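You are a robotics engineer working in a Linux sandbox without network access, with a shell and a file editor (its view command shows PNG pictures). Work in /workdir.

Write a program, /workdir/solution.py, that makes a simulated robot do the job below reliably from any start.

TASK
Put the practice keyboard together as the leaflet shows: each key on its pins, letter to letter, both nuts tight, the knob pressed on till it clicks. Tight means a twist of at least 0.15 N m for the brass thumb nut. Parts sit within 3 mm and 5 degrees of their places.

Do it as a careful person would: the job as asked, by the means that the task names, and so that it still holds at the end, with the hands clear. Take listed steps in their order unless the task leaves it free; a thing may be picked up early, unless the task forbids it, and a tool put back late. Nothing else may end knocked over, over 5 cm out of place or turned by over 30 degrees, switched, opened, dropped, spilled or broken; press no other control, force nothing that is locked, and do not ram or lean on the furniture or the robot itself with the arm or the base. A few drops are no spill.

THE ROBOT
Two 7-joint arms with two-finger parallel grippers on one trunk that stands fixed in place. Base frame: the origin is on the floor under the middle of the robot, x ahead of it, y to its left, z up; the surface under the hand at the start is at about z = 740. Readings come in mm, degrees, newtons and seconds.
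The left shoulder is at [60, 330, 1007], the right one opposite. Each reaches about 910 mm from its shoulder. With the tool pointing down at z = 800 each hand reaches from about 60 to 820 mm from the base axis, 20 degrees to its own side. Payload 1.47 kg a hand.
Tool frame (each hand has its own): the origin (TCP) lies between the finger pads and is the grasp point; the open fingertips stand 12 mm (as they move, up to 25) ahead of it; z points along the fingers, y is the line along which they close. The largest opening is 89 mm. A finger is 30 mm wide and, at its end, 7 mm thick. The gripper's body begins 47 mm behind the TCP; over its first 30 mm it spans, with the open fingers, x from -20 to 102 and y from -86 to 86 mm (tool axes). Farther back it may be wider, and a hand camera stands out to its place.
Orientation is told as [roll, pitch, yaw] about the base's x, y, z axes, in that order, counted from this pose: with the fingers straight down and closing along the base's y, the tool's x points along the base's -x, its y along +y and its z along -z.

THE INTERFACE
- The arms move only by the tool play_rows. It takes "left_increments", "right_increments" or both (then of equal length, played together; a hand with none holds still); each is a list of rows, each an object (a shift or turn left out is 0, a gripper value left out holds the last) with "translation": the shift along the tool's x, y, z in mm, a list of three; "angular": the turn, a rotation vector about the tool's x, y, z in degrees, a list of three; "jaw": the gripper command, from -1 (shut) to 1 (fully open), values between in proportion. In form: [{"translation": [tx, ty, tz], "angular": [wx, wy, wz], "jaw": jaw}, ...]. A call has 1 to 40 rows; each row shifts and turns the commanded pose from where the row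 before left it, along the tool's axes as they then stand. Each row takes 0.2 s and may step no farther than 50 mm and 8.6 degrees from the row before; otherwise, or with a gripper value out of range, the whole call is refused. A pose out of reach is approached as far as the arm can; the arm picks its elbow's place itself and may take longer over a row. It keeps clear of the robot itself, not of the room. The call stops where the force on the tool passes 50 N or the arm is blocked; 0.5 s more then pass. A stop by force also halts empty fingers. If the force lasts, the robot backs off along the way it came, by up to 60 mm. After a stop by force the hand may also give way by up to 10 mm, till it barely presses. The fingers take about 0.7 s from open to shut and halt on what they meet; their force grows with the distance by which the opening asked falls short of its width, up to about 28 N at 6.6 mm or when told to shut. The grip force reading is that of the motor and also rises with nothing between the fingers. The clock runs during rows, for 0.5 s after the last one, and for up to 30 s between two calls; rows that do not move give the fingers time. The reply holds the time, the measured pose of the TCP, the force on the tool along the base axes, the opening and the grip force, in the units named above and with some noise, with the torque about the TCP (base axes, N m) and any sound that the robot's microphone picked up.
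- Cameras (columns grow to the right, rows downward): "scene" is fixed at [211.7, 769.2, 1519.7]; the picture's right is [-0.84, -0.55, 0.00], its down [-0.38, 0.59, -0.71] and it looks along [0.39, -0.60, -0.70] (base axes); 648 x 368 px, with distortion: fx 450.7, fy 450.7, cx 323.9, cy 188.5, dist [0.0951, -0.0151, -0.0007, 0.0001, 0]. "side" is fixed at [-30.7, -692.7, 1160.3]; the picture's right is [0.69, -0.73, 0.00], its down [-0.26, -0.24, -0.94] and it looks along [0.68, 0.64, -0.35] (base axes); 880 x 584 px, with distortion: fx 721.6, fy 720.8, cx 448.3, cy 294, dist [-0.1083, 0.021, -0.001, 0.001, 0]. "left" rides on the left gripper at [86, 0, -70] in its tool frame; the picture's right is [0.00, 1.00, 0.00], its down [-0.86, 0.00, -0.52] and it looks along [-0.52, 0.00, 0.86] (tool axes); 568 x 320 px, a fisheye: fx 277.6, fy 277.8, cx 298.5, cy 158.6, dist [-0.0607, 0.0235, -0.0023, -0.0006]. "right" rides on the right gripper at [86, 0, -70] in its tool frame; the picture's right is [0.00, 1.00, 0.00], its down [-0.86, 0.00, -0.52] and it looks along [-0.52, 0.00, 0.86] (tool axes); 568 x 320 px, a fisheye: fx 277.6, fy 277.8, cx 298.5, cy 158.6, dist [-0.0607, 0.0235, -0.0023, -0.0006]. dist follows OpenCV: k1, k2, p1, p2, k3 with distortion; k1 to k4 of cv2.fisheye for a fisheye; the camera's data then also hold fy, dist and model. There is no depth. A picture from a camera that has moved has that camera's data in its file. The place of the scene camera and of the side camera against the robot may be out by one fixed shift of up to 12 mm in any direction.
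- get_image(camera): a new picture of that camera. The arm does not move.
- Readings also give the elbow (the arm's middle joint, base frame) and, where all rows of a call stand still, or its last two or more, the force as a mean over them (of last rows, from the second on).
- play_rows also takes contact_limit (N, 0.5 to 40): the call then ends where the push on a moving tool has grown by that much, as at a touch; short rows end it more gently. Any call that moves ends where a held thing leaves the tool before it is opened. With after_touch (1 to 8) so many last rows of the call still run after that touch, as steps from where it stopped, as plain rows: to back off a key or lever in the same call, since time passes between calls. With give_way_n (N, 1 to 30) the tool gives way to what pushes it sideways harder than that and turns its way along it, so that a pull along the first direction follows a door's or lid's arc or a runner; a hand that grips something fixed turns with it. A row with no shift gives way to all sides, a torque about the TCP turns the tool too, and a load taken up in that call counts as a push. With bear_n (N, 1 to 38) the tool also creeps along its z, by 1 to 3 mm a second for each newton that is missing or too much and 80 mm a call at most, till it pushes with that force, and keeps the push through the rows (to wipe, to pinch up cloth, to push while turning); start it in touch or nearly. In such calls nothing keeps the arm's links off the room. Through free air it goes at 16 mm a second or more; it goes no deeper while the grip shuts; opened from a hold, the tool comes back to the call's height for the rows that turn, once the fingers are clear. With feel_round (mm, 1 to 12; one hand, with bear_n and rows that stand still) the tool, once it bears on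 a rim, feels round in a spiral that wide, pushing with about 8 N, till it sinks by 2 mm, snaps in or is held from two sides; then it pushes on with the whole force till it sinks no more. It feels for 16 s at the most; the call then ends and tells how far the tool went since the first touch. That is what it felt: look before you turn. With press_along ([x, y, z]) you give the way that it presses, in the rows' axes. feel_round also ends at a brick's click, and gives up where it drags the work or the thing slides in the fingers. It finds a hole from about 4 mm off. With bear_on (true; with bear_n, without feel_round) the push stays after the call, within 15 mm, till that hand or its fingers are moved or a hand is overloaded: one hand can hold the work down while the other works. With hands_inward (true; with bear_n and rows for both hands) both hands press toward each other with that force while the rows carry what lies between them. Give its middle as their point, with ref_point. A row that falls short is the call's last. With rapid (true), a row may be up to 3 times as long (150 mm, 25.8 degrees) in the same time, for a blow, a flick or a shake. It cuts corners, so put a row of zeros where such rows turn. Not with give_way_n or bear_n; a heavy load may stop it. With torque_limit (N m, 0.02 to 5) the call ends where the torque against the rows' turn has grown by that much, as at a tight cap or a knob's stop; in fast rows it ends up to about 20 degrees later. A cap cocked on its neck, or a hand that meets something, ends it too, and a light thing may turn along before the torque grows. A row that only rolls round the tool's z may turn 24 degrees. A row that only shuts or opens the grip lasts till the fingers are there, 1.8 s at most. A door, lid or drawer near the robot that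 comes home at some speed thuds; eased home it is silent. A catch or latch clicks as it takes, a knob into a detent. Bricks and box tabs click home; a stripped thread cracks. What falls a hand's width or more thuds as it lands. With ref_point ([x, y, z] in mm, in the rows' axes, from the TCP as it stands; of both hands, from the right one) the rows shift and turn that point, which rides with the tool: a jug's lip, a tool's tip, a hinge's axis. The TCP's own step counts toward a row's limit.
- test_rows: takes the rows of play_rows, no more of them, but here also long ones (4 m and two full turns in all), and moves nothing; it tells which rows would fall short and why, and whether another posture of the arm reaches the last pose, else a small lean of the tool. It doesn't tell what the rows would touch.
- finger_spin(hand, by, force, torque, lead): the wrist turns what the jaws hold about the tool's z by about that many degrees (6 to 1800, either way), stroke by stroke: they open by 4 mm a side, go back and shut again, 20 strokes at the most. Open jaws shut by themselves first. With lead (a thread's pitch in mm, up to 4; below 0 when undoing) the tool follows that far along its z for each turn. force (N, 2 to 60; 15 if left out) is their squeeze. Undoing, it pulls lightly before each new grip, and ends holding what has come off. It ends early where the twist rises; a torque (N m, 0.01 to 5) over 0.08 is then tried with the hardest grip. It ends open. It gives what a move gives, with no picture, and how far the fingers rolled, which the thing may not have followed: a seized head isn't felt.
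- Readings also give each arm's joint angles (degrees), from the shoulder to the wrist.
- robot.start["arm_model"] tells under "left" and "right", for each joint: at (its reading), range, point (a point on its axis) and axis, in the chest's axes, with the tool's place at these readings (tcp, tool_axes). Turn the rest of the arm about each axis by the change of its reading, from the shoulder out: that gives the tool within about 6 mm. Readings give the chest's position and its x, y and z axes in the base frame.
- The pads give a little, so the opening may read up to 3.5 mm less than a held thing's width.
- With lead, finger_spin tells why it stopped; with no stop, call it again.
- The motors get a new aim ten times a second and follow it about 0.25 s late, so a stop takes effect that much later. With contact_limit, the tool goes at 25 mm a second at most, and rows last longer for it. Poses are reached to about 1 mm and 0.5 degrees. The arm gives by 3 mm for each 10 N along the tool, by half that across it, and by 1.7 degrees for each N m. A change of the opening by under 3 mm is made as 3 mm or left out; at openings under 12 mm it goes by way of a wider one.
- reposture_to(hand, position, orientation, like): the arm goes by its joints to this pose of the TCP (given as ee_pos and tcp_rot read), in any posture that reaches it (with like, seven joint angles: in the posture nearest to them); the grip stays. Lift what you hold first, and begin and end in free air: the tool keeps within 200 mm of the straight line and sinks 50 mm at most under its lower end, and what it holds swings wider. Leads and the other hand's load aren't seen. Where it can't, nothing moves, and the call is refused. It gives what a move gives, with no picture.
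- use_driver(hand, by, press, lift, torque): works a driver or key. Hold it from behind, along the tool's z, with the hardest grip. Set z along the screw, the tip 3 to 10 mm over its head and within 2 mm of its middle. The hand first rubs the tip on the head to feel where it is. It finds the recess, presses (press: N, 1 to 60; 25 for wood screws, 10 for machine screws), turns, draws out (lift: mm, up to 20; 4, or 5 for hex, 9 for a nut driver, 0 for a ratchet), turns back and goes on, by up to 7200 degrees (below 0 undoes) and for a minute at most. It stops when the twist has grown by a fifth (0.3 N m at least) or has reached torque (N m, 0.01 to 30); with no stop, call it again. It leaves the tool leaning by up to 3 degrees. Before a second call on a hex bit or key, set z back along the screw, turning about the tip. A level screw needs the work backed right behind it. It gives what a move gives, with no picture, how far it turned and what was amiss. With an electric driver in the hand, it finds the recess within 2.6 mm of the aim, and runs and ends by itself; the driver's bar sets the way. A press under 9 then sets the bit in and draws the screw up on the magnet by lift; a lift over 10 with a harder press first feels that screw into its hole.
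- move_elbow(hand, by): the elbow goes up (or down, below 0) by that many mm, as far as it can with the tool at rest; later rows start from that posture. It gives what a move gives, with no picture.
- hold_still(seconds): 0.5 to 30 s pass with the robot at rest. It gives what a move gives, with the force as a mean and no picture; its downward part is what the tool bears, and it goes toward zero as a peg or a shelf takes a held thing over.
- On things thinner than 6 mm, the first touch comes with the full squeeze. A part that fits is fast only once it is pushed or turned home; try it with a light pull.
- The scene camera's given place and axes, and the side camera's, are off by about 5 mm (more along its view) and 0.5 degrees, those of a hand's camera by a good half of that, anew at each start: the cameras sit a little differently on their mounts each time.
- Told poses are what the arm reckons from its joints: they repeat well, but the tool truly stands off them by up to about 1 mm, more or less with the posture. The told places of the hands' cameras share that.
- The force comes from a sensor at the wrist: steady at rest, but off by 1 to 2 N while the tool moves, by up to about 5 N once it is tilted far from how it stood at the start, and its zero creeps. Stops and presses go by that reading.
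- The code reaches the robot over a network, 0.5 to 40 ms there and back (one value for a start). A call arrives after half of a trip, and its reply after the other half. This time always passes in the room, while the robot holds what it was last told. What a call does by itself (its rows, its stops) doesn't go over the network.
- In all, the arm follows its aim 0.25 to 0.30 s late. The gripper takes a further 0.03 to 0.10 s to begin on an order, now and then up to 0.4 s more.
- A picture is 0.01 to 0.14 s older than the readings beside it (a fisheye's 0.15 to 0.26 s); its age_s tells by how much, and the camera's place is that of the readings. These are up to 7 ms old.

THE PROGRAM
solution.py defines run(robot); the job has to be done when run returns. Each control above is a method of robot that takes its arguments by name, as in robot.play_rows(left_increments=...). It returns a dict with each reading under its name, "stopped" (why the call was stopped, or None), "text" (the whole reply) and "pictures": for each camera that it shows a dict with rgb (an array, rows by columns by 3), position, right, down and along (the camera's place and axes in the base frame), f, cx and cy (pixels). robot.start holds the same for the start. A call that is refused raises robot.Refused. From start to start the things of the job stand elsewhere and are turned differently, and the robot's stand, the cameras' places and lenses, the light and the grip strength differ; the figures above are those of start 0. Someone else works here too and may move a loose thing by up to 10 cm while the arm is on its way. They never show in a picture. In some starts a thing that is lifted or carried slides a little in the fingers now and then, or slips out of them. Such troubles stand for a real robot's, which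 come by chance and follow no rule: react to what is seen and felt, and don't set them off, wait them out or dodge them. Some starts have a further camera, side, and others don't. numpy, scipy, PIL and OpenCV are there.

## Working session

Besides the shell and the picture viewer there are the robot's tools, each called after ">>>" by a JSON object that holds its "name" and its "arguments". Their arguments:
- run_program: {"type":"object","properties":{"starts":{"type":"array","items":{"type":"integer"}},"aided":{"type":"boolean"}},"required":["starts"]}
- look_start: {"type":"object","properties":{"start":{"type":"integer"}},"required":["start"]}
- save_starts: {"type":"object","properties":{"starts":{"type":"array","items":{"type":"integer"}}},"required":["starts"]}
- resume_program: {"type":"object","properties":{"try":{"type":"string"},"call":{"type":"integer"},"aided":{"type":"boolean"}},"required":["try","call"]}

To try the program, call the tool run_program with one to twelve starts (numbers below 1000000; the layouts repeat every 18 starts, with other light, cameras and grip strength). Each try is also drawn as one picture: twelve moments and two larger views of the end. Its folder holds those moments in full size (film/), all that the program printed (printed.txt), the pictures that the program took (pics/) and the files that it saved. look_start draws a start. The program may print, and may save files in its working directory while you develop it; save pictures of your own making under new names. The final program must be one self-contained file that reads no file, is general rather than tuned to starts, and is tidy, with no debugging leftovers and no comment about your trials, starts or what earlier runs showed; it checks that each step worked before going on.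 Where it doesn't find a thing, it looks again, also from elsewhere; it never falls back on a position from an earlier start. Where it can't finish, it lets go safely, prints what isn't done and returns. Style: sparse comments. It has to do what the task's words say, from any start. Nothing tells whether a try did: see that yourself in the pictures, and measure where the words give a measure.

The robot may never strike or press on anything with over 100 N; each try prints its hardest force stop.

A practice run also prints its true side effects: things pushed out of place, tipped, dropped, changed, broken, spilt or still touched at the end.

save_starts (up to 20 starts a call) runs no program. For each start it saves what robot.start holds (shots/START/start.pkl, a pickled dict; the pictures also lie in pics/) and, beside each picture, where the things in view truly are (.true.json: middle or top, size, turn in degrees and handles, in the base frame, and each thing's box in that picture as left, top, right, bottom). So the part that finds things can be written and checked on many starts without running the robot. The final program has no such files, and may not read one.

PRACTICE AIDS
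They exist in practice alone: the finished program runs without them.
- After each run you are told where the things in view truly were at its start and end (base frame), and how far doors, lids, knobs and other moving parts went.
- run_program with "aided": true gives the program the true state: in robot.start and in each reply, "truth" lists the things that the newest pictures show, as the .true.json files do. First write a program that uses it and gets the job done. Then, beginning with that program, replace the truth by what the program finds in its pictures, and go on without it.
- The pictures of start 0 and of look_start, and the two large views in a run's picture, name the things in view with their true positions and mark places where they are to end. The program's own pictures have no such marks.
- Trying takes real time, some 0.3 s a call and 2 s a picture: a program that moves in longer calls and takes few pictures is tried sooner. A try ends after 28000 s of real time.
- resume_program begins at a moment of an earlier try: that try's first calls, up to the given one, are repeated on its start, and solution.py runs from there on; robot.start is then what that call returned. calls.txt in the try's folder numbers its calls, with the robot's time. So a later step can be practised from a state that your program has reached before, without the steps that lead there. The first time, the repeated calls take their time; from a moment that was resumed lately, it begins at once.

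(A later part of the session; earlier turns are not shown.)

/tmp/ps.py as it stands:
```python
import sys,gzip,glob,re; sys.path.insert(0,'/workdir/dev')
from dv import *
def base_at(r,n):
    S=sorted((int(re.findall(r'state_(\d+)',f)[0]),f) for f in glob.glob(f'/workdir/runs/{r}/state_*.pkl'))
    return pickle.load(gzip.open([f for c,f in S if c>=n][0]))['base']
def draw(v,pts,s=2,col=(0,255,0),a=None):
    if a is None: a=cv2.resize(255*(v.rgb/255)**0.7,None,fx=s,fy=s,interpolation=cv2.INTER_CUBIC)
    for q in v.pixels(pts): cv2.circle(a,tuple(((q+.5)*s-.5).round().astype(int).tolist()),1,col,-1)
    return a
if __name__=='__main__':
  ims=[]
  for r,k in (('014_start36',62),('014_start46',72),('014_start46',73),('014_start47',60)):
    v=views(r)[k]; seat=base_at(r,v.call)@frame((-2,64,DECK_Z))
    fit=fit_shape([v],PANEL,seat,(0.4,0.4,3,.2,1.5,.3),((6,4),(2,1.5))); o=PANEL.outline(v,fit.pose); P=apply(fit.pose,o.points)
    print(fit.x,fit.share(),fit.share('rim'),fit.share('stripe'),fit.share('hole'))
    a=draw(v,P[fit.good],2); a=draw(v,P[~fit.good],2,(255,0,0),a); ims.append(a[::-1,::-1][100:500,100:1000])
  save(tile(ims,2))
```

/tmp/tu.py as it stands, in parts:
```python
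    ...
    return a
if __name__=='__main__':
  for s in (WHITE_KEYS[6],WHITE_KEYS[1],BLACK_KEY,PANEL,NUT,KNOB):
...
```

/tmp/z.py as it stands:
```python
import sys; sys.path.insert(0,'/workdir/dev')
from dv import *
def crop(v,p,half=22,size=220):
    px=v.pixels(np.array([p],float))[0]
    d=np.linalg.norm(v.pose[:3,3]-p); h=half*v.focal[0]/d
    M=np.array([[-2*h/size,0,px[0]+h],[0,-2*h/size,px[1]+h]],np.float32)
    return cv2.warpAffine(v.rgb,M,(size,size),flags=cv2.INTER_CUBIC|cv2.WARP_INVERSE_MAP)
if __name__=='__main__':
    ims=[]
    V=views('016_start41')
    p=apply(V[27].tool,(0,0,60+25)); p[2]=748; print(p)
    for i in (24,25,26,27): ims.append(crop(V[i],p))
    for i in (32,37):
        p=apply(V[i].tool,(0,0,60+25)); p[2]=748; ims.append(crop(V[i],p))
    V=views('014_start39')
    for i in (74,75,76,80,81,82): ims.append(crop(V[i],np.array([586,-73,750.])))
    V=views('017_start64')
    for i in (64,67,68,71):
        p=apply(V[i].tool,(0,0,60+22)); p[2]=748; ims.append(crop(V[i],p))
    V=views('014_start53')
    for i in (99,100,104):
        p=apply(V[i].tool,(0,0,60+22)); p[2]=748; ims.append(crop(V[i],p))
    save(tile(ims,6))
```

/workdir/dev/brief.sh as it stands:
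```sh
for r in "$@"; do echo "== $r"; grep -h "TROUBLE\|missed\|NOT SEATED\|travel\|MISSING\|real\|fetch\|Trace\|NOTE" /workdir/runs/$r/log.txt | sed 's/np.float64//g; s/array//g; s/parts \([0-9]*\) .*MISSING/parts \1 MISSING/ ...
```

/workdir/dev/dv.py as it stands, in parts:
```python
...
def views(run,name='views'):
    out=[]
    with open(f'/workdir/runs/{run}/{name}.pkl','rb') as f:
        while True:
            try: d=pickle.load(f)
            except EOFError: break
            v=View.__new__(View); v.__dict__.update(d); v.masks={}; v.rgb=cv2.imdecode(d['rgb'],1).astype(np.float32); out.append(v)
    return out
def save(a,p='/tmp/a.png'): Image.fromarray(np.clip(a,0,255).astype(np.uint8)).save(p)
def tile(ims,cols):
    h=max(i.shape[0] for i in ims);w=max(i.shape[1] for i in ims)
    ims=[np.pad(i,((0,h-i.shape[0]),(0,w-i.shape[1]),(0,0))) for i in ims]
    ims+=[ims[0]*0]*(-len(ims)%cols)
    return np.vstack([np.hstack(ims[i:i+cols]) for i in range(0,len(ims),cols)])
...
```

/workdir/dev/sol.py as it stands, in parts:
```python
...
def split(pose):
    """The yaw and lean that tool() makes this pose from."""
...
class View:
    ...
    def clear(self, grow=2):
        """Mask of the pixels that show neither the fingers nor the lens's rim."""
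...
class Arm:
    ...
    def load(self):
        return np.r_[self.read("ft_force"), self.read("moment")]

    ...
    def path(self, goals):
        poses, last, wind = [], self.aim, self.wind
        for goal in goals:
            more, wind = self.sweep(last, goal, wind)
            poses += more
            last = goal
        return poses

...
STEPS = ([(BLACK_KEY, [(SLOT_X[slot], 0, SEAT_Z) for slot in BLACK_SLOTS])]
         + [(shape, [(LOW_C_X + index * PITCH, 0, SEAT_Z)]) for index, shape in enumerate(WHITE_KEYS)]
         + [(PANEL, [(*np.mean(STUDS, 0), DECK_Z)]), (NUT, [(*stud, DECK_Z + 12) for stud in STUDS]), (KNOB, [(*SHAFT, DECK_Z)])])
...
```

>>> {"name": "run_program", "arguments": {"starts": [0,1,2,3,4,5,6,7,8,9,10,11], "aided": true}}

```text
start 0: the program ran to its end; ended at 693 s after 460 calls; force stops 0; side effects: none; picture: runs/023_start0/film.png
truly, at the start (base frame, mm): low c piano key middle [885.0, 386.0, 748.0], turned -158.0 degrees; black piano key middle [683.0, 232.0, 753.0], turned 113.0 degrees; note d piano key middle [497.0, -327.0, 748.0], turned -81.0 degrees; black piano key middle [476.0, 138.0, 753.0], turned -36.0 degrees; note e piano key middle [576.0, 349.0, 748.0], turned -94.0 degrees; note f piano key middle [768.0, -241.0, 748.0], turned 82.0 degrees; black piano key middle [684.0, -383.0, 753.0], turned -149.0 degrees; note g piano key middle [453.0, 291.0, 748.0], turned 90.0 degrees; black piano key middle [662.0, 419.0, 753.0], turned 77.0 degrees; note a piano key middle [572.0, -186.0, 748.0], turned -97.0 degrees; black piano key middle [751.0, -158.0, 753.0], turned -119.0 degrees; note b piano key middle [644.0, 514.0, 748.0], turned 71.0 degrees; high c piano key middle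 [710.0, 297.0, 748.0], turned -93.0 degrees; top panel middle [800.0, 43.0, 746.0], turned -84.0 degrees; brass thumb nut middle [884.0, -251.0, 748.0], turned 121.0 degrees; brass thumb nut middle [772.0, -297.0, 748.0], turned 18.0 degrees
truly, at the end (base frame, mm): low c piano key middle [625.0, 98.0, 770.0], turned -90.0 degrees; black piano key middle [650.0, 61.0, 775.0], turned -90.0 degrees; note d piano key middle [625.0, 74.0, 770.0], turned -90.0 degrees; black piano key middle [650.0, 89.0, 775.0], turned -91.0 degrees; note e piano key middle [625.0, 51.0, 770.0], turned -90.0 degrees; note f piano key middle [624.0, 28.0, 770.0], turned -90.0 degrees; black piano key middle [649.0, -8.0, 775.0], turned -90.0 degrees; note g piano key middle [625.0, 4.0, 770.0], turned -90.0 degrees; black piano key middle [650.0, 19.0, 775.0], turned -90.0 degrees; note a piano key middle [625.0, -19.0, 770.0], turned -90.0 degrees; black piano key middle [650.0, -35.0, 775.0], turned -90.0 degrees; note b piano key middle [520.0, 105.0, 771.0], turned 180.0 degrees; high c piano key middle [608.0, -7.0, 797.0], turned -60.0 degrees; top panel middle [800.0, 43.0, 746.0], turned -84.0 degrees; brass thumb nut middle [884.0, -251.0, 748.0], turned 121.0 degrees; brass thumb nut middle [772.0, -297.0, 748.0], turned 18.0 degrees
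Not fitted: 1 x B, 1 x high C, 1 x top panel, 2 x nut, 1 x knob

start 1: the program ran to its end; ended at 685 s after 424 calls; force stops 0; side effects: none; picture: runs/023_start1/film.png
truly, at the start (base frame, mm): low c piano key middle [752.0, 362.0, 748.0], turned -102.0 degrees; black piano key middle [529.0, 283.0, 753.0], turned -95.0 degrees; note d piano key middle [761.0, -261.0, 748.0], turned 131.0 degrees; black piano key middle [416.0, -296.0, 753.0], turned 134.0 degrees; note e piano key middle [514.0, 538.0, 748.0], turned -90.0 degrees; note f piano key middle [594.0, -246.0, 748.0], turned -70.0 degrees; black piano key middle [646.0, -353.0, 753.0], turned -163.0 degrees; note g piano key middle [466.0, 379.0, 748.0], turned 111.0 degrees; black piano key middle [643.0, 602.0, 753.0], turned 160.0 degrees; note a piano key middle [421.0, -18.0, 748.0], turned -156.0 degrees; black piano key middle [792.0, 14.0, 753.0], turned 179.0 degrees; note b piano key middle [768.0, 446.0, 748.0], turned -113.0 degrees; high c piano key middle [721.0, 305.0, 748.0], turned -87.0 degrees; top panel middle [723.0, 65.0, 746.0], turned -88.0 degrees; brass thumb nut middle [507.0, -125.0, 748.0], turned 42.0 degrees; brass thumb nut middle [423.0, -203.0, 748.0], turned 82.0 degrees
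truly, at the end (base frame, mm): low c piano key middle [575.0, 148.0, 770.0], turned -90.0 degrees; black piano key middle [600.0, 139.0, 775.0], turned -90.0 degrees; note d piano key middle [575.0, 125.0, 770.0], turned -90.0 degrees; black piano key middle [599.0, 42.0, 775.0], turned -90.0 degrees; note e piano key middle [575.0, 102.0, 770.0], turned -90.0 degrees; note f piano key middle [575.0, 78.0, 770.0], turned -90.0 degrees; black piano key middle [600.0, 15.0, 775.0], turned -90.0 degrees; note g piano key middle [575.0, 54.0, 770.0], turned -90.0 degrees; black piano key middle [599.0, 69.0, 775.0], turned -90.0 degrees; note a piano key middle [453.0, 205.0, 748.0], turned 171.0 degrees; black piano key middle [600.0, 111.0, 775.0], turned -90.0 degrees; note b piano key middle [607.0, -14.0, 787.0], turned -66.0 degrees; high c piano key middle [721.0, 305.0, 748.0], turned -87.0 degrees; top panel middle [723.0, 65.0, 746.0], turned -88.0 degrees; brass thumb nut middle [507.0, -125.0, 748.0], turned 42.0 degrees; brass thumb nut middle [423.0, -203.0, 748.0], turned 82.0 degrees
Not fitted: 1 x A, 1 x B, 1 x high C, 1 x top panel, 2 x nut, 1 x knob

start 2: the program ran to its end; ended at 833 s after 526 calls; force stops 0; side effects: none; picture: runs/023_start2/film.png
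truly, at the start (base frame, mm): low c piano key middle [855.0, 506.0, 748.0], turned -109.0 degrees; black piano key middle [549.0, 573.0, 753.0], turned -87.0 degrees; note d piano key middle [606.0, -228.0, 748.0], turned 95.0 degrees; black piano key middle [733.0, -268.0, 753.0], turned -37.0 degrees; note e piano key middle [536.0, 494.0, 748.0], turned -76.0 degrees; note f piano key middle [848.0, -180.0, 748.0], turned -103.0 degrees; black piano key middle [431.0, -257.0, 753.0], turned 166.0 degrees; note g piano key middle [400.0, 385.0, 748.0], turned -79.0 degrees; black piano key middle [576.0, 378.0, 753.0], turned -57.0 degrees; note a piano key middle [352.0, 64.0, 748.0], turned 172.0 degrees; black piano key middle [576.0, -103.0, 753.0], turned 87.0 degrees; note b piano key middle [723.0, 415.0, 748.0], turned -93.0 degrees; high c piano key middle [380.0, 227.0, 748.0], turned 32.0 degrees; top panel middle [719.0, 194.0, 746.0], turned -87.0 degrees; brass thumb nut middle [765.0, -120.0, 748.0], turned 81.0 degrees; brass thumb nut middle [665.0, -138.0, 748.0], turned -54.0 degrees
truly, at the end (base frame, mm): low c piano key middle [575.0, 198.0, 770.0], turned -90.0 degrees; black piano key middle [600.0, 119.0, 775.0], turned -91.0 degrees; note d piano key middle [575.0, 175.0, 770.0], turned -90.0 degrees; black piano key middle [600.0, 189.0, 775.0], turned -90.0 degrees; note e piano key middle [575.0, 152.0, 770.0], turned -90.0 degrees; note f piano key middle [575.0, 127.0, 770.0], turned -90.0 degrees; black piano key middle [599.0, 92.0, 775.0], turned -90.0 degrees; note g piano key middle [575.0, 104.0, 770.0], turned -90.0 degrees; black piano key middle [599.0, 160.0, 775.0], turned -90.0 degrees; note a piano key middle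 [575.0, 81.0, 770.0], turned -90.0 degrees; black piano key middle [599.0, 66.0, 775.0], turned -90.0 degrees; note b piano key middle [575.0, 57.0, 770.0], turned -90.0 degrees; high c piano key middle [604.0, 221.0, 788.0], turned -109.0 degrees; top panel middle [653.0, 111.0, 803.0], turned -97.0 degrees; brass thumb nut middle [765.0, -120.0, 748.0], turned 81.0 degrees; brass thumb nut middle [537.0, 71.0, 786.0], turned 157.0 degrees
Not fitted: 1 x high C, 1 x top panel, 2 x nut, 1 x knob

start 3: the program ran to its end; ended at 586 s after 397 calls; force stops 0; side effects: none; picture: runs/023_start3/film.png
truly, at the start (base frame, mm): low c piano key middle [685.0, 343.0, 748.0], turned -83.0 degrees; black piano key middle [539.0, 337.0, 753.0], turned -75.0 degrees; note d piano key middle [477.0, -147.0, 748.0], turned 69.0 degrees; black piano key middle [741.0, -321.0, 753.0], turned -138.0 degrees; note e piano key middle [511.0, 387.0, 748.0], turned -89.0 degrees; note f piano key middle [762.0, -154.0, 748.0], turned -71.0 degrees; black piano key middle [345.0, -188.0, 753.0], turned 31.0 degrees; note g piano key middle [370.0, 250.0, 748.0], turned 67.0 degrees; black piano key middle [572.0, 433.0, 753.0], turned -77.0 degrees; note a piano key middle [778.0, -235.0, 748.0], turned -94.0 degrees; black piano key middle [481.0, -318.0, 753.0], turned -102.0 degrees; note b piano key middle [832.0, 456.0, 748.0], turned 129.0 degrees; high c piano key middle [705.0, 295.0, 748.0], turned -90.0 degrees; top panel middle [740.0, 112.0, 746.0], turned -82.0 degrees; brass thumb nut middle [619.0, -206.0, 748.0], turned 20.0 degrees; brass thumb nut middle [706.0, -83.0, 748.0], turned 163.0 degrees
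truly, at the end (base frame, mm): low c piano key middle [575.0, 148.0, 770.0], turned -90.0 degrees; black piano key middle [600.0, 138.0, 775.0], turned -90.0 degrees; note d piano key middle [575.0, 125.0, 770.0], turned -90.0 degrees; black piano key middle [599.0, 15.0, 775.0], turned -91.0 degrees; note e piano key middle [574.0, 101.0, 770.0], turned -90.0 degrees; note f piano key middle [575.0, 78.0, 770.0], turned -90.0 degrees; black piano key middle [600.0, 69.0, 775.0], turned -91.0 degrees; note g piano key middle [634.0, 154.0, 787.0], turned -92.0 degrees; black piano key middle [600.0, 111.0, 775.0], turned -90.0 degrees; note a piano key middle [470.0, 34.0, 765.0], turned 2.0 degrees; black piano key middle [600.0, 43.0, 775.0], turned -90.0 degrees; note b piano key middle [832.0, 456.0, 748.0], turned 129.0 degrees; high c piano key middle [705.0, 295.0, 748.0], turned -90.0 degrees; top panel middle [740.0, 112.0, 746.0], turned -82.0 degrees; brass thumb nut middle [619.0, -206.0, 748.0], turned 20.0 degrees; brass thumb nut middle [706.0, -83.0, 748.0], turned 163.0 degrees
Not fitted: 1 x G, 1 x A, 1 x B, 1 x high C, 1 x top panel, 2 x nut, 1 x knob

start 4: the program ran to its end; ended at 311 s after 219 calls; force stops 0; side effects: kb nut2 is still touched; picture: runs/023_start4/film.png
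truly, at the start (base frame, mm): low c piano key middle [633.0, 381.0, 748.0], turned 110.0 degrees; black piano key middle [391.0, 141.0, 753.0], turned 103.0 degrees; note d piano key middle [747.0, -303.0, 748.0], turned -18.0 degrees; black piano key middle [382.0, -51.0, 753.0], turned 85.0 degrees; note e piano key middle [573.0, 492.0, 748.0], turned 77.0 degrees; note f piano key middle [585.0, -260.0, 748.0], turned -1.0 degrees; black piano key middle [450.0, -339.0, 753.0], turned -127.0 degrees; note g piano key middle [281.0, 275.0, 748.0], turned 100.0 degrees; black piano key middle [415.0, 426.0, 753.0], turned -5.0 degrees; note a piano key middle [442.0, -172.0, 748.0], turned 79.0 degrees; black piano key middle [637.0, -129.0, 753.0], turned -85.0 degrees; note b piano key middle [849.0, 352.0, 748.0], turned -35.0 degrees; high c piano key middle [642.0, 292.0, 748.0], turned -94.0 degrees; top panel middle [728.0, 87.0, 746.0], turned -83.0 degrees; brass thumb nut middle [613.0, -392.0, 748.0], turned 26.0 degrees; brass thumb nut middle [660.0, -192.0, 748.0], turned 158.0 degrees
truly, at the end (base frame, mm): low c piano key middle [633.0, 381.0, 748.0], turned 110.0 degrees; black piano key middle [599.0, 110.0, 775.0], turned -91.0 degrees; note d piano key middle [747.0, -303.0, 748.0], turned -18.0 degrees; black piano key middle [600.0, 69.0, 775.0], turned -90.0 degrees; note e piano key middle [573.0, 492.0, 748.0], turned 77.0 degrees; note f piano key middle [585.0, -260.0, 748.0], turned -1.0 degrees; black piano key middle [600.0, 43.0, 775.0], turned -90.0 degrees; note g piano key middle [281.0, 275.0, 748.0], turned 100.0 degrees; black piano key middle [518.0, 25.0, 776.0], turned 8.0 degrees; note a piano key middle [690.0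, 56.0, 780.0], turned -98.0 degrees; black piano key middle [600.0, 16.0, 775.0], turned -90.0 degrees; note b piano key middle [849.0, 352.0, 748.0], turned -35.0 degrees; high c piano key middle [642.0, 292.0, 748.0], turned -94.0 degrees; top panel middle [728.0, 87.0, 746.0], turned -83.0 degrees; brass thumb nut middle [613.0, -392.0, 748.0], turned 26.0 degrees; brass thumb nut middle [170.0, 123.0, 746.0], turned 180.0 degrees
Not fitted: 1 x black key, 1 x low C, 1 x D, 1 x E, 1 x F, 1 x G, 1 x A, 1 x B, 1 x high C, 1 x top panel, 2 x nut, 1 x knob

start 5: the program ran to its end; ended at 580 s after 380 calls; force stops 0; side effects: none; picture: runs/023_start5/film.png
truly, at the start (base frame, mm): low c piano key middle [607.0, 324.0, 748.0], turned 102.0 degrees; black piano key middle [440.0, 127.0, 753.0], turned 5.0 degrees; note d piano key middle [722.0, -278.0, 748.0], turned 171.0 degrees; black piano key middle [359.0, -69.0, 753.0], turned -77.0 degrees; note e piano key middle [716.0, 536.0, 748.0], turned 97.0 degrees; note f piano key middle [704.0, -161.0, 748.0], turned -94.0 degrees; black piano key middle [530.0, -297.0, 753.0], turned 102.0 degrees; note g piano key middle [328.0, 333.0, 748.0], turned -146.0 degrees; black piano key middle [444.0, 532.0, 753.0], turned -126.0 degrees; note a piano key middle [538.0, -217.0, 748.0], turned 59.0 degrees; black piano key middle [412.0, 36.0, 753.0], turned 106.0 degrees; note b piano key middle [540.0, 529.0, 748.0], turned 2.0 degrees; high c piano key middle [724.0, 391.0, 748.0], turned 96.0 degrees; top panel middle [710.0, 86.0, 746.0], turned -90.0 degrees; brass thumb nut middle [376.0, -256.0, 748.0], turned -59.0 degrees; brass thumb nut middle [533.0, -361.0, 748.0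], turned -120.0 degrees
truly, at the end (base frame, mm): low c piano key middle [576.0, 148.0, 770.0], turned -90.0 degrees; black piano key middle [600.0, 110.0, 775.0], turned -90.0 degrees; note d piano key middle [575.0, 125.0, 770.0], turned -90.0 degrees; black piano key middle [600.0, 16.0, 775.0], turned -90.0 degrees; note e piano key middle [575.0, 101.0, 770.0], turned -90.0 degrees; note f piano key middle [575.0, 77.0, 770.0], turned -90.0 degrees; black piano key middle [600.0, 42.0, 775.0], turned -90.0 degrees; note g piano key middle [575.0, 55.0, 770.0], turned -90.0 degrees; black piano key middle [600.0, 138.0, 775.0], turned -90.0 degrees; note a piano key middle [532.0, 59.0, 786.0], turned -5.0 degrees; black piano key middle [599.0, 69.0, 775.0], turned -90.0 degrees; note b piano key middle [647.0, 194.0, 787.0], turned -63.0 degrees; high c piano key middle [724.0, 391.0, 748.0], turned 96.0 degrees; top panel middle [710.0, 86.0, 746.0], turned -90.0 degrees; brass thumb nut middle [376.0, -256.0, 748.0], turned -59.0 degrees; brass thumb nut middle [533.0, -361.0, 748.0], turned -120.0 degrees
Not fitted: 1 x A, 1 x B, 1 x high C, 1 x top panel, 2 x nut, 1 x knob

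start 6: the program ran to its end; ended at 670 s after 432 calls; force stops 0; side effects: none; picture: runs/023_start6/film.png
truly, at the start (base frame, mm): low c piano key middle [751.0, 290.0, 748.0], turned -75.0 degrees; black piano key middle [634.0, 404.0, 753.0], turned -17.0 degrees; note d piano key middle [653.0, -324.0, 748.0], turned 97.0 degrees; black piano key middle [448.0, -136.0, 753.0], turned 4.0 degrees; note e piano key middle [552.0, 562.0, 748.0], turned 64.0 degrees; note f piano key middle [852.0, -321.0, 748.0], turned -33.0 degrees; black piano key middle [358.0, -139.0, 753.0], turned 52.0 degrees; note g piano key middle [517.0, 341.0, 748.0], turned -81.0 degrees; black piano key middle [760.0, 518.0, 753.0], turned -83.0 degrees; note a piano key middle [394.0, 19.0, 748.0], turned -137.0 degrees; black piano key middle [517.0, -159.0, 753.0], turned 180.0 degrees; note b piano key middle [792.0, 415.0, 748.0], turned -74.0 degrees; high c piano key middle [445.0, 475.0, 748.0], turned 97.0 degrees; top panel middle [770.0, 80.0, 746.0], turned -91.0 degrees; brass thumb nut middle [827.0, 71.0, 748.0], turned -171.0 degrees; brass thumb nut middle [682.0, -181.0, 748.0], turned 148.0 degrees
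truly, at the end (base frame, mm): low c piano key middle [625.0, 148.0, 770.0], turned -90.0 degrees; black piano key middle [649.0, 139.0, 775.0], turned -90.0 degrees; note d piano key middle [625.0, 125.0, 770.0], turned -90.0 degrees; black piano key middle [650.0, 69.0, 775.0], turned -90.0 degrees; note e piano key middle [625.0, 101.0, 770.0], turned -90.0 degrees; note f piano key middle [625.0, 77.0, 770.0], turned -90.0 degrees; black piano key middle [650.0, 43.0, 775.0], turned -90.0 degrees; note g piano key middle [624.0, 54.0, 770.0], turned -90.0 degrees; black piano key middle [650.0, 111.0, 775.0], turned -90.0 degrees; note a piano key middle [625.0, 30.0, 770.0], turned -90.0 degrees; black piano key middle [650.0, 16.0, 775.0], turned -89.0 degrees; note b piano key middle [627.0, 132.0, 797.0], turned -51.0 degrees; high c piano key middle [591.0, 230.0, 787.0], turned -57.0 degrees; top panel middle [770.0, 80.0, 746.0], turned -91.0 degrees; brass thumb nut middle [827.0, 71.0, 748.0], turned -171.0 degrees; brass thumb nut middle [682.0, -181.0, 748.0], turned 148.0 degrees
Not fitted: 1 x B, 1 x high C, 1 x top panel, 2 x nut, 1 x knob

start 7: the program ran to its end; ended at 265 s after 177 calls; force stops 0; side effects: none; picture: runs/023_start7/film.png
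truly, at the start (base frame, mm): low c piano key middle [723.0, 284.0, 748.0], turned -89.0 degrees; black piano key middle [501.0, 237.0, 753.0], turned -83.0 degrees; note d piano key middle [770.0, -361.0, 748.0], turned -127.0 degrees; black piano key middle [377.0, 73.0, 753.0], turned -75.0 degrees; note e piano key middle [381.0, 428.0, 748.0], turned -120.0 degrees; note f piano key middle [698.0, -210.0, 748.0], turned -88.0 degrees; black piano key middle [482.0, -376.0, 753.0], turned -59.0 degrees; note g piano key middle [554.0, 358.0, 748.0], turned 122.0 degrees; black piano key middle [704.0, 493.0, 753.0], turned 39.0 degrees; note a piano key middle [576.0, -219.0, 748.0], turned 7.0 degrees; black piano key middle [692.0, -155.0, 753.0], turned -104.0 degrees; note b piano key middle [841.0, 350.0, 748.0], turned 84.0 degrees; high c piano key middle [703.0, 230.0, 748.0], turned -100.0 degrees; top panel middle [735.0, 30.0, 746.0], turned -88.0 degrees; brass thumb nut middle [511.0, -176.0, 748.0], turned 45.0 degrees; brass thumb nut middle [533.0, -440.0, 748.0], turned 3.0 degrees
truly, at the end (base frame, mm): low c piano key middle [614.0, 89.0, 784.0], turned -57.0 degrees; black piano key middle [501.0, 237.0, 753.0], turned -83.0 degrees; note d piano key middle [770.0, -361.0, 748.0], turned -127.0 degrees; black piano key middle [402.0, -98.0, 753.0], turned 26.0 degrees; note e piano key middle [381.0, 428.0, 748.0], turned -120.0 degrees; note f piano key middle [698.0, -210.0, 748.0], turned -88.0 degrees; black piano key middle [482.0, -376.0, 753.0], turned -59.0 degrees; note g piano key middle [554.0, 358.0, 748.0], turned 122.0 degrees; black piano key middle [704.0, 493.0, 753.0], turned 39.0 degrees; note a piano key middle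 [575.0, -220.0, 748.0], turned 7.0 degrees; black piano key middle [620.0, -133.0, 746.0], turned 86.0 degrees; note b piano key middle [841.0, 350.0, 748.0], turned 84.0 degrees; high c piano key middle [703.0, 230.0, 748.0], turned -100.0 degrees; top panel middle [735.0, 30.0, 746.0], turned -88.0 degrees; brass thumb nut middle [583.0, 29.0, 768.0], turned -158.0 degrees; brass thumb nut middle [533.0, -440.0, 748.0], turned 3.0 degrees
Not fitted: 5 x black key, 1 x low C, 1 x D, 1 x E, 1 x F, 1 x G, 1 x A, 1 x B, 1 x high C, 1 x top panel, 2 x nut, 1 x knob

start 8: the program ran to its end; ended at 937 s after 621 calls; force stops 0; side effects: none; picture: runs/023_start8/film.png
truly, at the start (base frame, mm): low c piano key middle [700.0, 353.0, 748.0], turned -91.0 degrees; black piano key middle [545.0, 282.0, 753.0], turned -93.0 degrees; note d piano key middle [433.0, -223.0, 748.0], turned -92.0 degrees; black piano key middle [879.0, -256.0, 753.0], turned -114.0 degrees; note e piano key middle [523.0, 422.0, 748.0], turned -67.0 degrees; note f piano key middle [706.0, -193.0, 748.0], turned 74.0 degrees; black piano key middle [459.0, -286.0, 753.0], turned -85.0 degrees; note g piano key middle [486.0, 340.0, 748.0], turned -83.0 degrees; black piano key middle [363.0, 201.0, 753.0], turned 147.0 degrees; note a piano key middle [504.0, -150.0, 748.0], turned -116.0 degrees; black piano key middle [609.0, -273.0, 753.0], turned -77.0 degrees; note b piano key middle [759.0, 409.0, 748.0], turned -85.0 degrees; high c piano key middle [696.0, 305.0, 748.0], turned -88.0 degrees; top panel middle [745.0, 59.0, 746.0], turned -93.0 degrees; brass thumb nut middle [403.0, 64.0, 748.0], turned -145.0 degrees; brass thumb nut middle [663.0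, -338.0, 748.0], turned -179.0 degrees
truly, at the end (base frame, mm): low c piano key middle [575.0, 148.0, 770.0], turned -91.0 degrees; black piano key middle [600.0, 110.0, 775.0], turned -90.0 degrees; note d piano key middle [575.0, 125.0, 770.0], turned -90.0 degrees; black piano key middle [599.0, 69.0, 775.0], turned -90.0 degrees; note e piano key middle [574.0, 101.0, 770.0], turned -90.0 degrees; note f piano key middle [575.0, 77.0, 770.0], turned -90.0 degrees; black piano key middle [600.0, 42.0, 775.0], turned -90.0 degrees; note g piano key middle [575.0, 54.0, 770.0], turned -90.0 degrees; black piano key middle [600.0, 139.0, 775.0], turned -90.0 degrees; note a piano key middle [575.0, 31.0, 770.0], turned -90.0 degrees; black piano key middle [600.0, 16.0, 775.0], turned -90.0 degrees; note b piano key middle [575.0, 7.0, 770.0], turned -90.0 degrees; high c piano key middle [574.0, -17.0, 770.0], turned -90.0 degrees; top panel middle [639.0, 90.0, 785.0], turned -90.0 degrees; brass thumb nut middle [522.0, -138.0, 748.0], turned -52.0 degrees; brass thumb nut middle [489.0, 131.0, 768.0], turned 167.0 degrees
Not fitted: 2 x nut, 1 x knob

start 9: the program ran to its end; ended at 1062 s after 675 calls; force stops 0; side effects: none; picture: runs/023_start9/film.png
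truly, at the start (base frame, mm): low c piano key middle [592.0, 419.0, 748.0], turned -22.0 degrees; black piano key middle [432.0, 106.0, 753.0], turned -163.0 degrees; note d piano key middle [518.0, -222.0, 748.0], turned -85.0 degrees; black piano key middle [579.0, -153.0, 753.0], turned -109.0 degrees; note e piano key middle [493.0, 489.0, 748.0], turned -176.0 degrees; note f piano key middle [771.0, -228.0, 748.0], turned 89.0 degrees; black piano key middle [719.0, -359.0, 753.0], turned 61.0 degrees; note g piano key middle [367.0, 208.0, 748.0], turned -99.0 degrees; black piano key middle [684.0, 598.0, 753.0], turned -62.0 degrees; note a piano key middle [426.0, -158.0, 748.0], turned -77.0 degrees; black piano key middle [661.0, -254.0, 753.0], turned 2.0 degrees; note b piano key middle [749.0, 451.0, 748.0], turned -172.0 degrees; high c piano key middle [639.0, 308.0, 748.0], turned -97.0 degrees; top panel middle [715.0, 119.0, 746.0], turned -92.0 degrees; brass thumb nut middle [796.0, -297.0, 748.0], turned 98.0 degrees; brass thumb nut middle [735.0, -283.0, 748.0], turned 12.0 degrees
truly, at the end (base frame, mm): low c piano key middle [575.0, 148.0, 770.0], turned -90.0 degrees; black piano key middle [600.0, 110.0, 775.0], turned -90.0 degrees; note d piano key middle [575.0, 125.0, 770.0], turned -90.0 degrees; black piano key middle [599.0, 16.0, 775.0], turned -90.0 degrees; note e piano key middle [575.0, 101.0, 770.0], turned -90.0 degrees; note f piano key middle [575.0, 78.0, 770.0], turned -90.0 degrees; black piano key middle [600.0, 69.0, 775.0], turned -90.0 degrees; note g piano key middle [453.0, 149.0, 771.0], turned -110.0 degrees; black piano key middle [600.0, 139.0, 775.0], turned -90.0 degrees; note a piano key middle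 [575.0, 30.0, 770.0], turned -90.0 degrees; black piano key middle [600.0, 42.0, 775.0], turned -90.0 degrees; note b piano key middle [575.0, 7.0, 770.0], turned -90.0 degrees; high c piano key middle [574.0, -17.0, 770.0], turned -90.0 degrees; top panel middle [640.0, 65.0, 797.0], turned -91.0 degrees; brass thumb nut middle [796.0, -297.0, 748.0], turned 98.0 degrees; brass thumb nut middle [655.0, 65.0, 811.0], turned 66.0 degrees
Not fitted: 1 x G, 1 x top panel, 2 x nut, 1 x knob

start 10: the program ran to its end; ended at 758 s after 476 calls; force stops 0; side effects: none; picture: runs/023_start10/film.png
truly, at the start (base frame, mm): low c piano key middle [679.0, 340.0, 748.0], turned -92.0 degrees; black piano key middle [418.0, 348.0, 753.0], turned -81.0 degrees; note d piano key middle [467.0, -178.0, 748.0], turned 49.0 degrees; black piano key middle [395.0, -292.0, 753.0], turned -73.0 degrees; note e piano key middle [533.0, 402.0, 748.0], turned -89.0 degrees; note f piano key middle [801.0, -316.0, 748.0], turned -156.0 degrees; black piano key middle [609.0, -365.0, 753.0], turned -119.0 degrees; note g piano key middle [453.0, 555.0, 748.0], turned -134.0 degrees; black piano key middle [529.0, 301.0, 753.0], turned -89.0 degrees; note a piano key middle [425.0, 215.0, 748.0], turned -16.0 degrees; black piano key middle [418.0, -21.0, 753.0], turned 16.0 degrees; note b piano key middle [656.0, 478.0, 748.0], turned -68.0 degrees; high c piano key middle [696.0, 289.0, 748.0], turned -87.0 degrees; top panel middle [737.0, 102.0, 746.0], turned -100.0 degrees; brass thumb nut middle [628.0, -117.0, 748.0], turned -6.0 degrees; brass thumb nut middle [894.0, -157.0, 748.0], turned -14.0 degrees
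truly, at the end (base frame, mm): low c piano key middle [574.0, 148.0, 770.0], turned -90.0 degrees; black piano key middle [599.0, 110.0, 775.0], turned -90.0 degrees; note d piano key middle [575.0, 125.0, 770.0], turned -90.0 degrees; black piano key middle [600.0, 69.0, 775.0], turned -90.0 degrees; note e piano key middle [575.0, 101.0, 770.0], turned -90.0 degrees; note f piano key middle [574.0, 78.0, 770.0], turned -90.0 degrees; black piano key middle [599.0, 16.0, 775.0], turned -90.0 degrees; note g piano key middle [575.0, 55.0, 770.0], turned -90.0 degrees; black piano key middle [600.0, 139.0, 775.0], turned -91.0 degrees; note a piano key middle [452.0, -3.0, 761.0], turned 180.0 degrees; black piano key middle [600.0, 43.0, 775.0], turned -90.0 degrees; note b piano key middle [575.0, 202.0, 799.0], turned -50.0 degrees; high c piano key middle [696.0, 289.0, 748.0], turned -87.0 degrees; top panel middle [737.0, 102.0, 746.0], turned -100.0 degrees; brass thumb nut middle [628.0, -117.0, 748.0], turned -6.0 degrees; brass thumb nut middle [894.0, -157.0, 748.0], turned -14.0 degrees
Not fitted: 1 x A, 1 x B, 1 x high C, 1 x top panel, 2 x nut, 1 x knob

start 11: the program ran to its end; ended at 956 s after 605 calls; force stops 0; side effects: none; picture: runs/023_start11/film.png
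truly, at the start (base frame, mm): low c piano key middle [688.0, 352.0, 748.0], turned -88.0 degrees; black piano key middle [351.0, 220.0, 753.0], turned 71.0 degrees; note d piano key middle [402.0, -108.0, 748.0], turned -86.0 degrees; black piano key middle [365.0, -61.0, 753.0], turned 81.0 degrees; note e piano key middle [510.0, 551.0, 748.0], turned 108.0 degrees; note f piano key middle [732.0, -248.0, 748.0], turned -74.0 degrees; black piano key middle [464.0, -240.0, 753.0], turned -157.0 degrees; note g piano key middle [477.0, 385.0, 748.0], turned 93.0 degrees; black piano key middle [627.0, 467.0, 753.0], turned 109.0 degrees; note a piano key middle [576.0, -126.0, 748.0], turned -66.0 degrees; black piano key middle [727.0, -181.0, 753.0], turned 95.0 degrees; note b piano key middle [807.0, 502.0, 748.0], turned 156.0 degrees; high c piano key middle [678.0, 289.0, 748.0], turned -99.0 degrees; top panel middle [733.0, 76.0, 746.0], turned -95.0 degrees; brass thumb nut middle [412.0, 2.0, 748.0], turned 154.0 degrees; brass thumb nut middle [572.0, -294.0, 748.0], turned 34.0 degrees
truly, at the end (base frame, mm): low c piano key middle [575.0, 148.0, 770.0], turned -90.0 degrees; black piano key middle [599.0, 139.0, 775.0], turned -90.0 degrees; note d piano key middle [575.0, 125.0, 770.0], turned -90.0 degrees; black piano key middle [600.0, 69.0, 775.0], turned -90.0 degrees; note e piano key middle [575.0, 101.0, 770.0], turned -90.0 degrees; note f piano key middle [575.0, 77.0, 770.0], turned -90.0 degrees; black piano key middle [599.0, 15.0, 775.0], turned -90.0 degrees; note g piano key middle [575.0, 54.0, 770.0], turned -90.0 degrees; black piano key middle [599.0, 110.0, 775.0], turned -90.0 degrees; note a piano key middle [575.0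, 31.0, 770.0], turned -90.0 degrees; black piano key middle [599.0, 43.0, 775.0], turned -90.0 degrees; note b piano key middle [575.0, 7.0, 770.0], turned -90.0 degrees; high c piano key middle [575.0, -16.0, 770.0], turned -90.0 degrees; top panel middle [605.0, 80.0, 795.0], turned -91.0 degrees; brass thumb nut middle [527.0, -50.0, 787.0], turned 10.0 degrees; brass thumb nut middle [572.0, -294.0, 748.0], turned 34.0 degrees
Not fitted: 1 x top panel, 2 x nut, 1 x knob
```

```bash
cd /workdir; for r in runs/023_*; do echo "$r $(grep -h 'STAGE\|DROP\|TROUBLE' $r/log.txt | sed 's/np.float64//g; s/  */ /g; s/^\[\([0-9]*\) [0-9]*\]/\1/' | cut -c1-75 | tr '\n' ';')"; done | cut -c1-520; python3 - <<'E'
import pickle
d=pickle.load(open('/workdir/runs/023_start0/drop_0.pkl','rb')); print(d['truth'][:2] if d['truth'] else None, d['views'])
E
```

```text
runs/023_start0 51 STAGE 11;346 TROUBLE the B is not where it was;379 DROP B [-52.96 -35.98 8. ] 7;418 DROP high C [47.23 18.44 8. ] 59;444 DROP knob [-112.02 46.18 9.4 ] -35;
runs/023_start1 50 STAGE 10;344 DROP A [-95.19 -84.42 8. ] 56;376 DROP B [122.98 23.83 8. ] 29;406 DROP knob [-85.85 -7.67 9.4 ] 12;
runs/023_start10 51 STAGE 10;83 TROUBLE the right arm was stopped: stopped in row 5 (right hand): the he;393 DROP A [104.95 -63. 8. ] -2;434 DROP B [-113.01 6.19 8. ] 34;460 DROP knob [91.3 32.64 9.4 ] -13;
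runs/023_start11 52 STAGE 13;185 TROUBLE the left arm was stopped: stopped in row 5 (left hand): the hel;234 TROUBLE the other hand missed the low C;382 TROUBLE the left arm was stopped: stopped in row 5 (left hand): the hel;531 DROP top panel [18.61 48.16 6. ] -179;557 DROP nut [116. -37.69 9.2 ] -28;587 DROP knob [-119.9 0.9 9.4] -9;
runs/023_start2 54 STAGE 12;238 TROUBLE the fingers missed the D;455 DROP high C [-85.39 63.45 8. ] -22;484 DROP nut [ 48.24 -40.22 9.2 ] -91;511 DROP top panel [ 6.99 63.16 6. ] -6;
runs/023_start3 50 STAGE 9;326 DROP G [-45.01 62.87 8. ] 2;353 DROP A [ 14.18 -45.92 8. ] -44;380 DROP knob [ 65.4 -25.68 9.4 ] -44;
runs/023_start4 51 STAGE 4;150 DROP black key [ 58.66 -64.33 13.5 ] 51;178 DROP A [46.32 73.44 8. ] -10;204 DROP nut [-27.53 -73.49 9.2 ] -16;
runs/023_start5 50 STAGE 10;307 DROP A [13.86 -9.42 8. ] 84;336 DROP B [-110.78 55.16 8. ] 42;365 DROP knob [-43.02 -75.09 9.4 ] -33;
runs/023_start6 51 STAGE 11;361 DROP B [-20.31 35.93 8. ] 18;389 DROP high C [-153.78 -8.55 8. ] 27;415 DROP knob [120.28 -57.52 9.4 ] -95;
runs/023_start7 50 STAGE 0;62 DROP black key [139.12 41.28 13.5 ] -8;102 DROP low C [-66.4 20.07 8. ] 32;131 DROP black key [102.52 -78.2 13.5 ] 106;161 DROP nut [26.43 57.82 9.2 ] 8;
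runs/023_start8 51 STAGE 14;305 TROUBLE the F is not where it was;536 DROP nut [101.39 -63.22 9.2 ] -25;578 DROP knob [-8.36 45.91 9.4 ] -39;605 DROP nut [-23.62 -77.85 9.2 ] 18;
runs/023_start9 52 STAGE 13;296 TROUBLE the left arm was stopped: stopped in row 10 (left hand): the he;377 TROUBLE no G was found;444 TROUBLE no G was found;603 DROP top panel [ 5.7 48.43 6. ] 178;630 DROP nut [65.59 48.23 9.2 ] -28;658 DROP knob [-124.75 -15.11 9.4 ] 22;
[{'name': 'low c piano key', 'centre': [625.0, 98.0, 770.0], 'size': [23.0, 150.0, 16.0], 'yaw': -90.0, 'tilt': 0, 'foot_top_z': [762.0, 778.0]}, {'name': 'black piano key', 'centre': [650.0, 60.0, 775.0], 'size': [12.0, 101.0, 27.0], 'yaw': -90.0, 'tilt': 0, 'foot_top_z': [762.0, 789.0]}] [60, 61, 62, 63]
```

```bash
cd /workdir; cat > /tmp/db.py <<'E'
import sys,time; sys.path.insert(0,'/tmp')
from tu import *
SH={s.name:s for s,_ in STEPS}
def cases():
    for f in sorted(glob.glob('/workdir/runs/023_*/drop_*.pkl'),key=lambda f:(int(f.split('start')[1].split('/')[0]),f)):
        yield f.split('/')[3],pickle.load(open(f,'rb'))
_V={}
def vs(r,c):
    if r not in _V: _V.clear(); _V[r]=views(r)
    return [_V[r][i] for i in c['views']]
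if __name__=='__main__':
    last={r:c for r,c in cases()}
    ims=[]
    for r,c in last.items():
        v=vs(r,c)[0]; im=np.ascontiguousarray(up(v)[20:260,90:470]); cv2.putText(im,r[9:],(4,20),0,.7,(255,255,0),2); ims.append(im)
    save(tile(ims,3))
E
python3 /tmp/db.py
```

```text
(no output)
```

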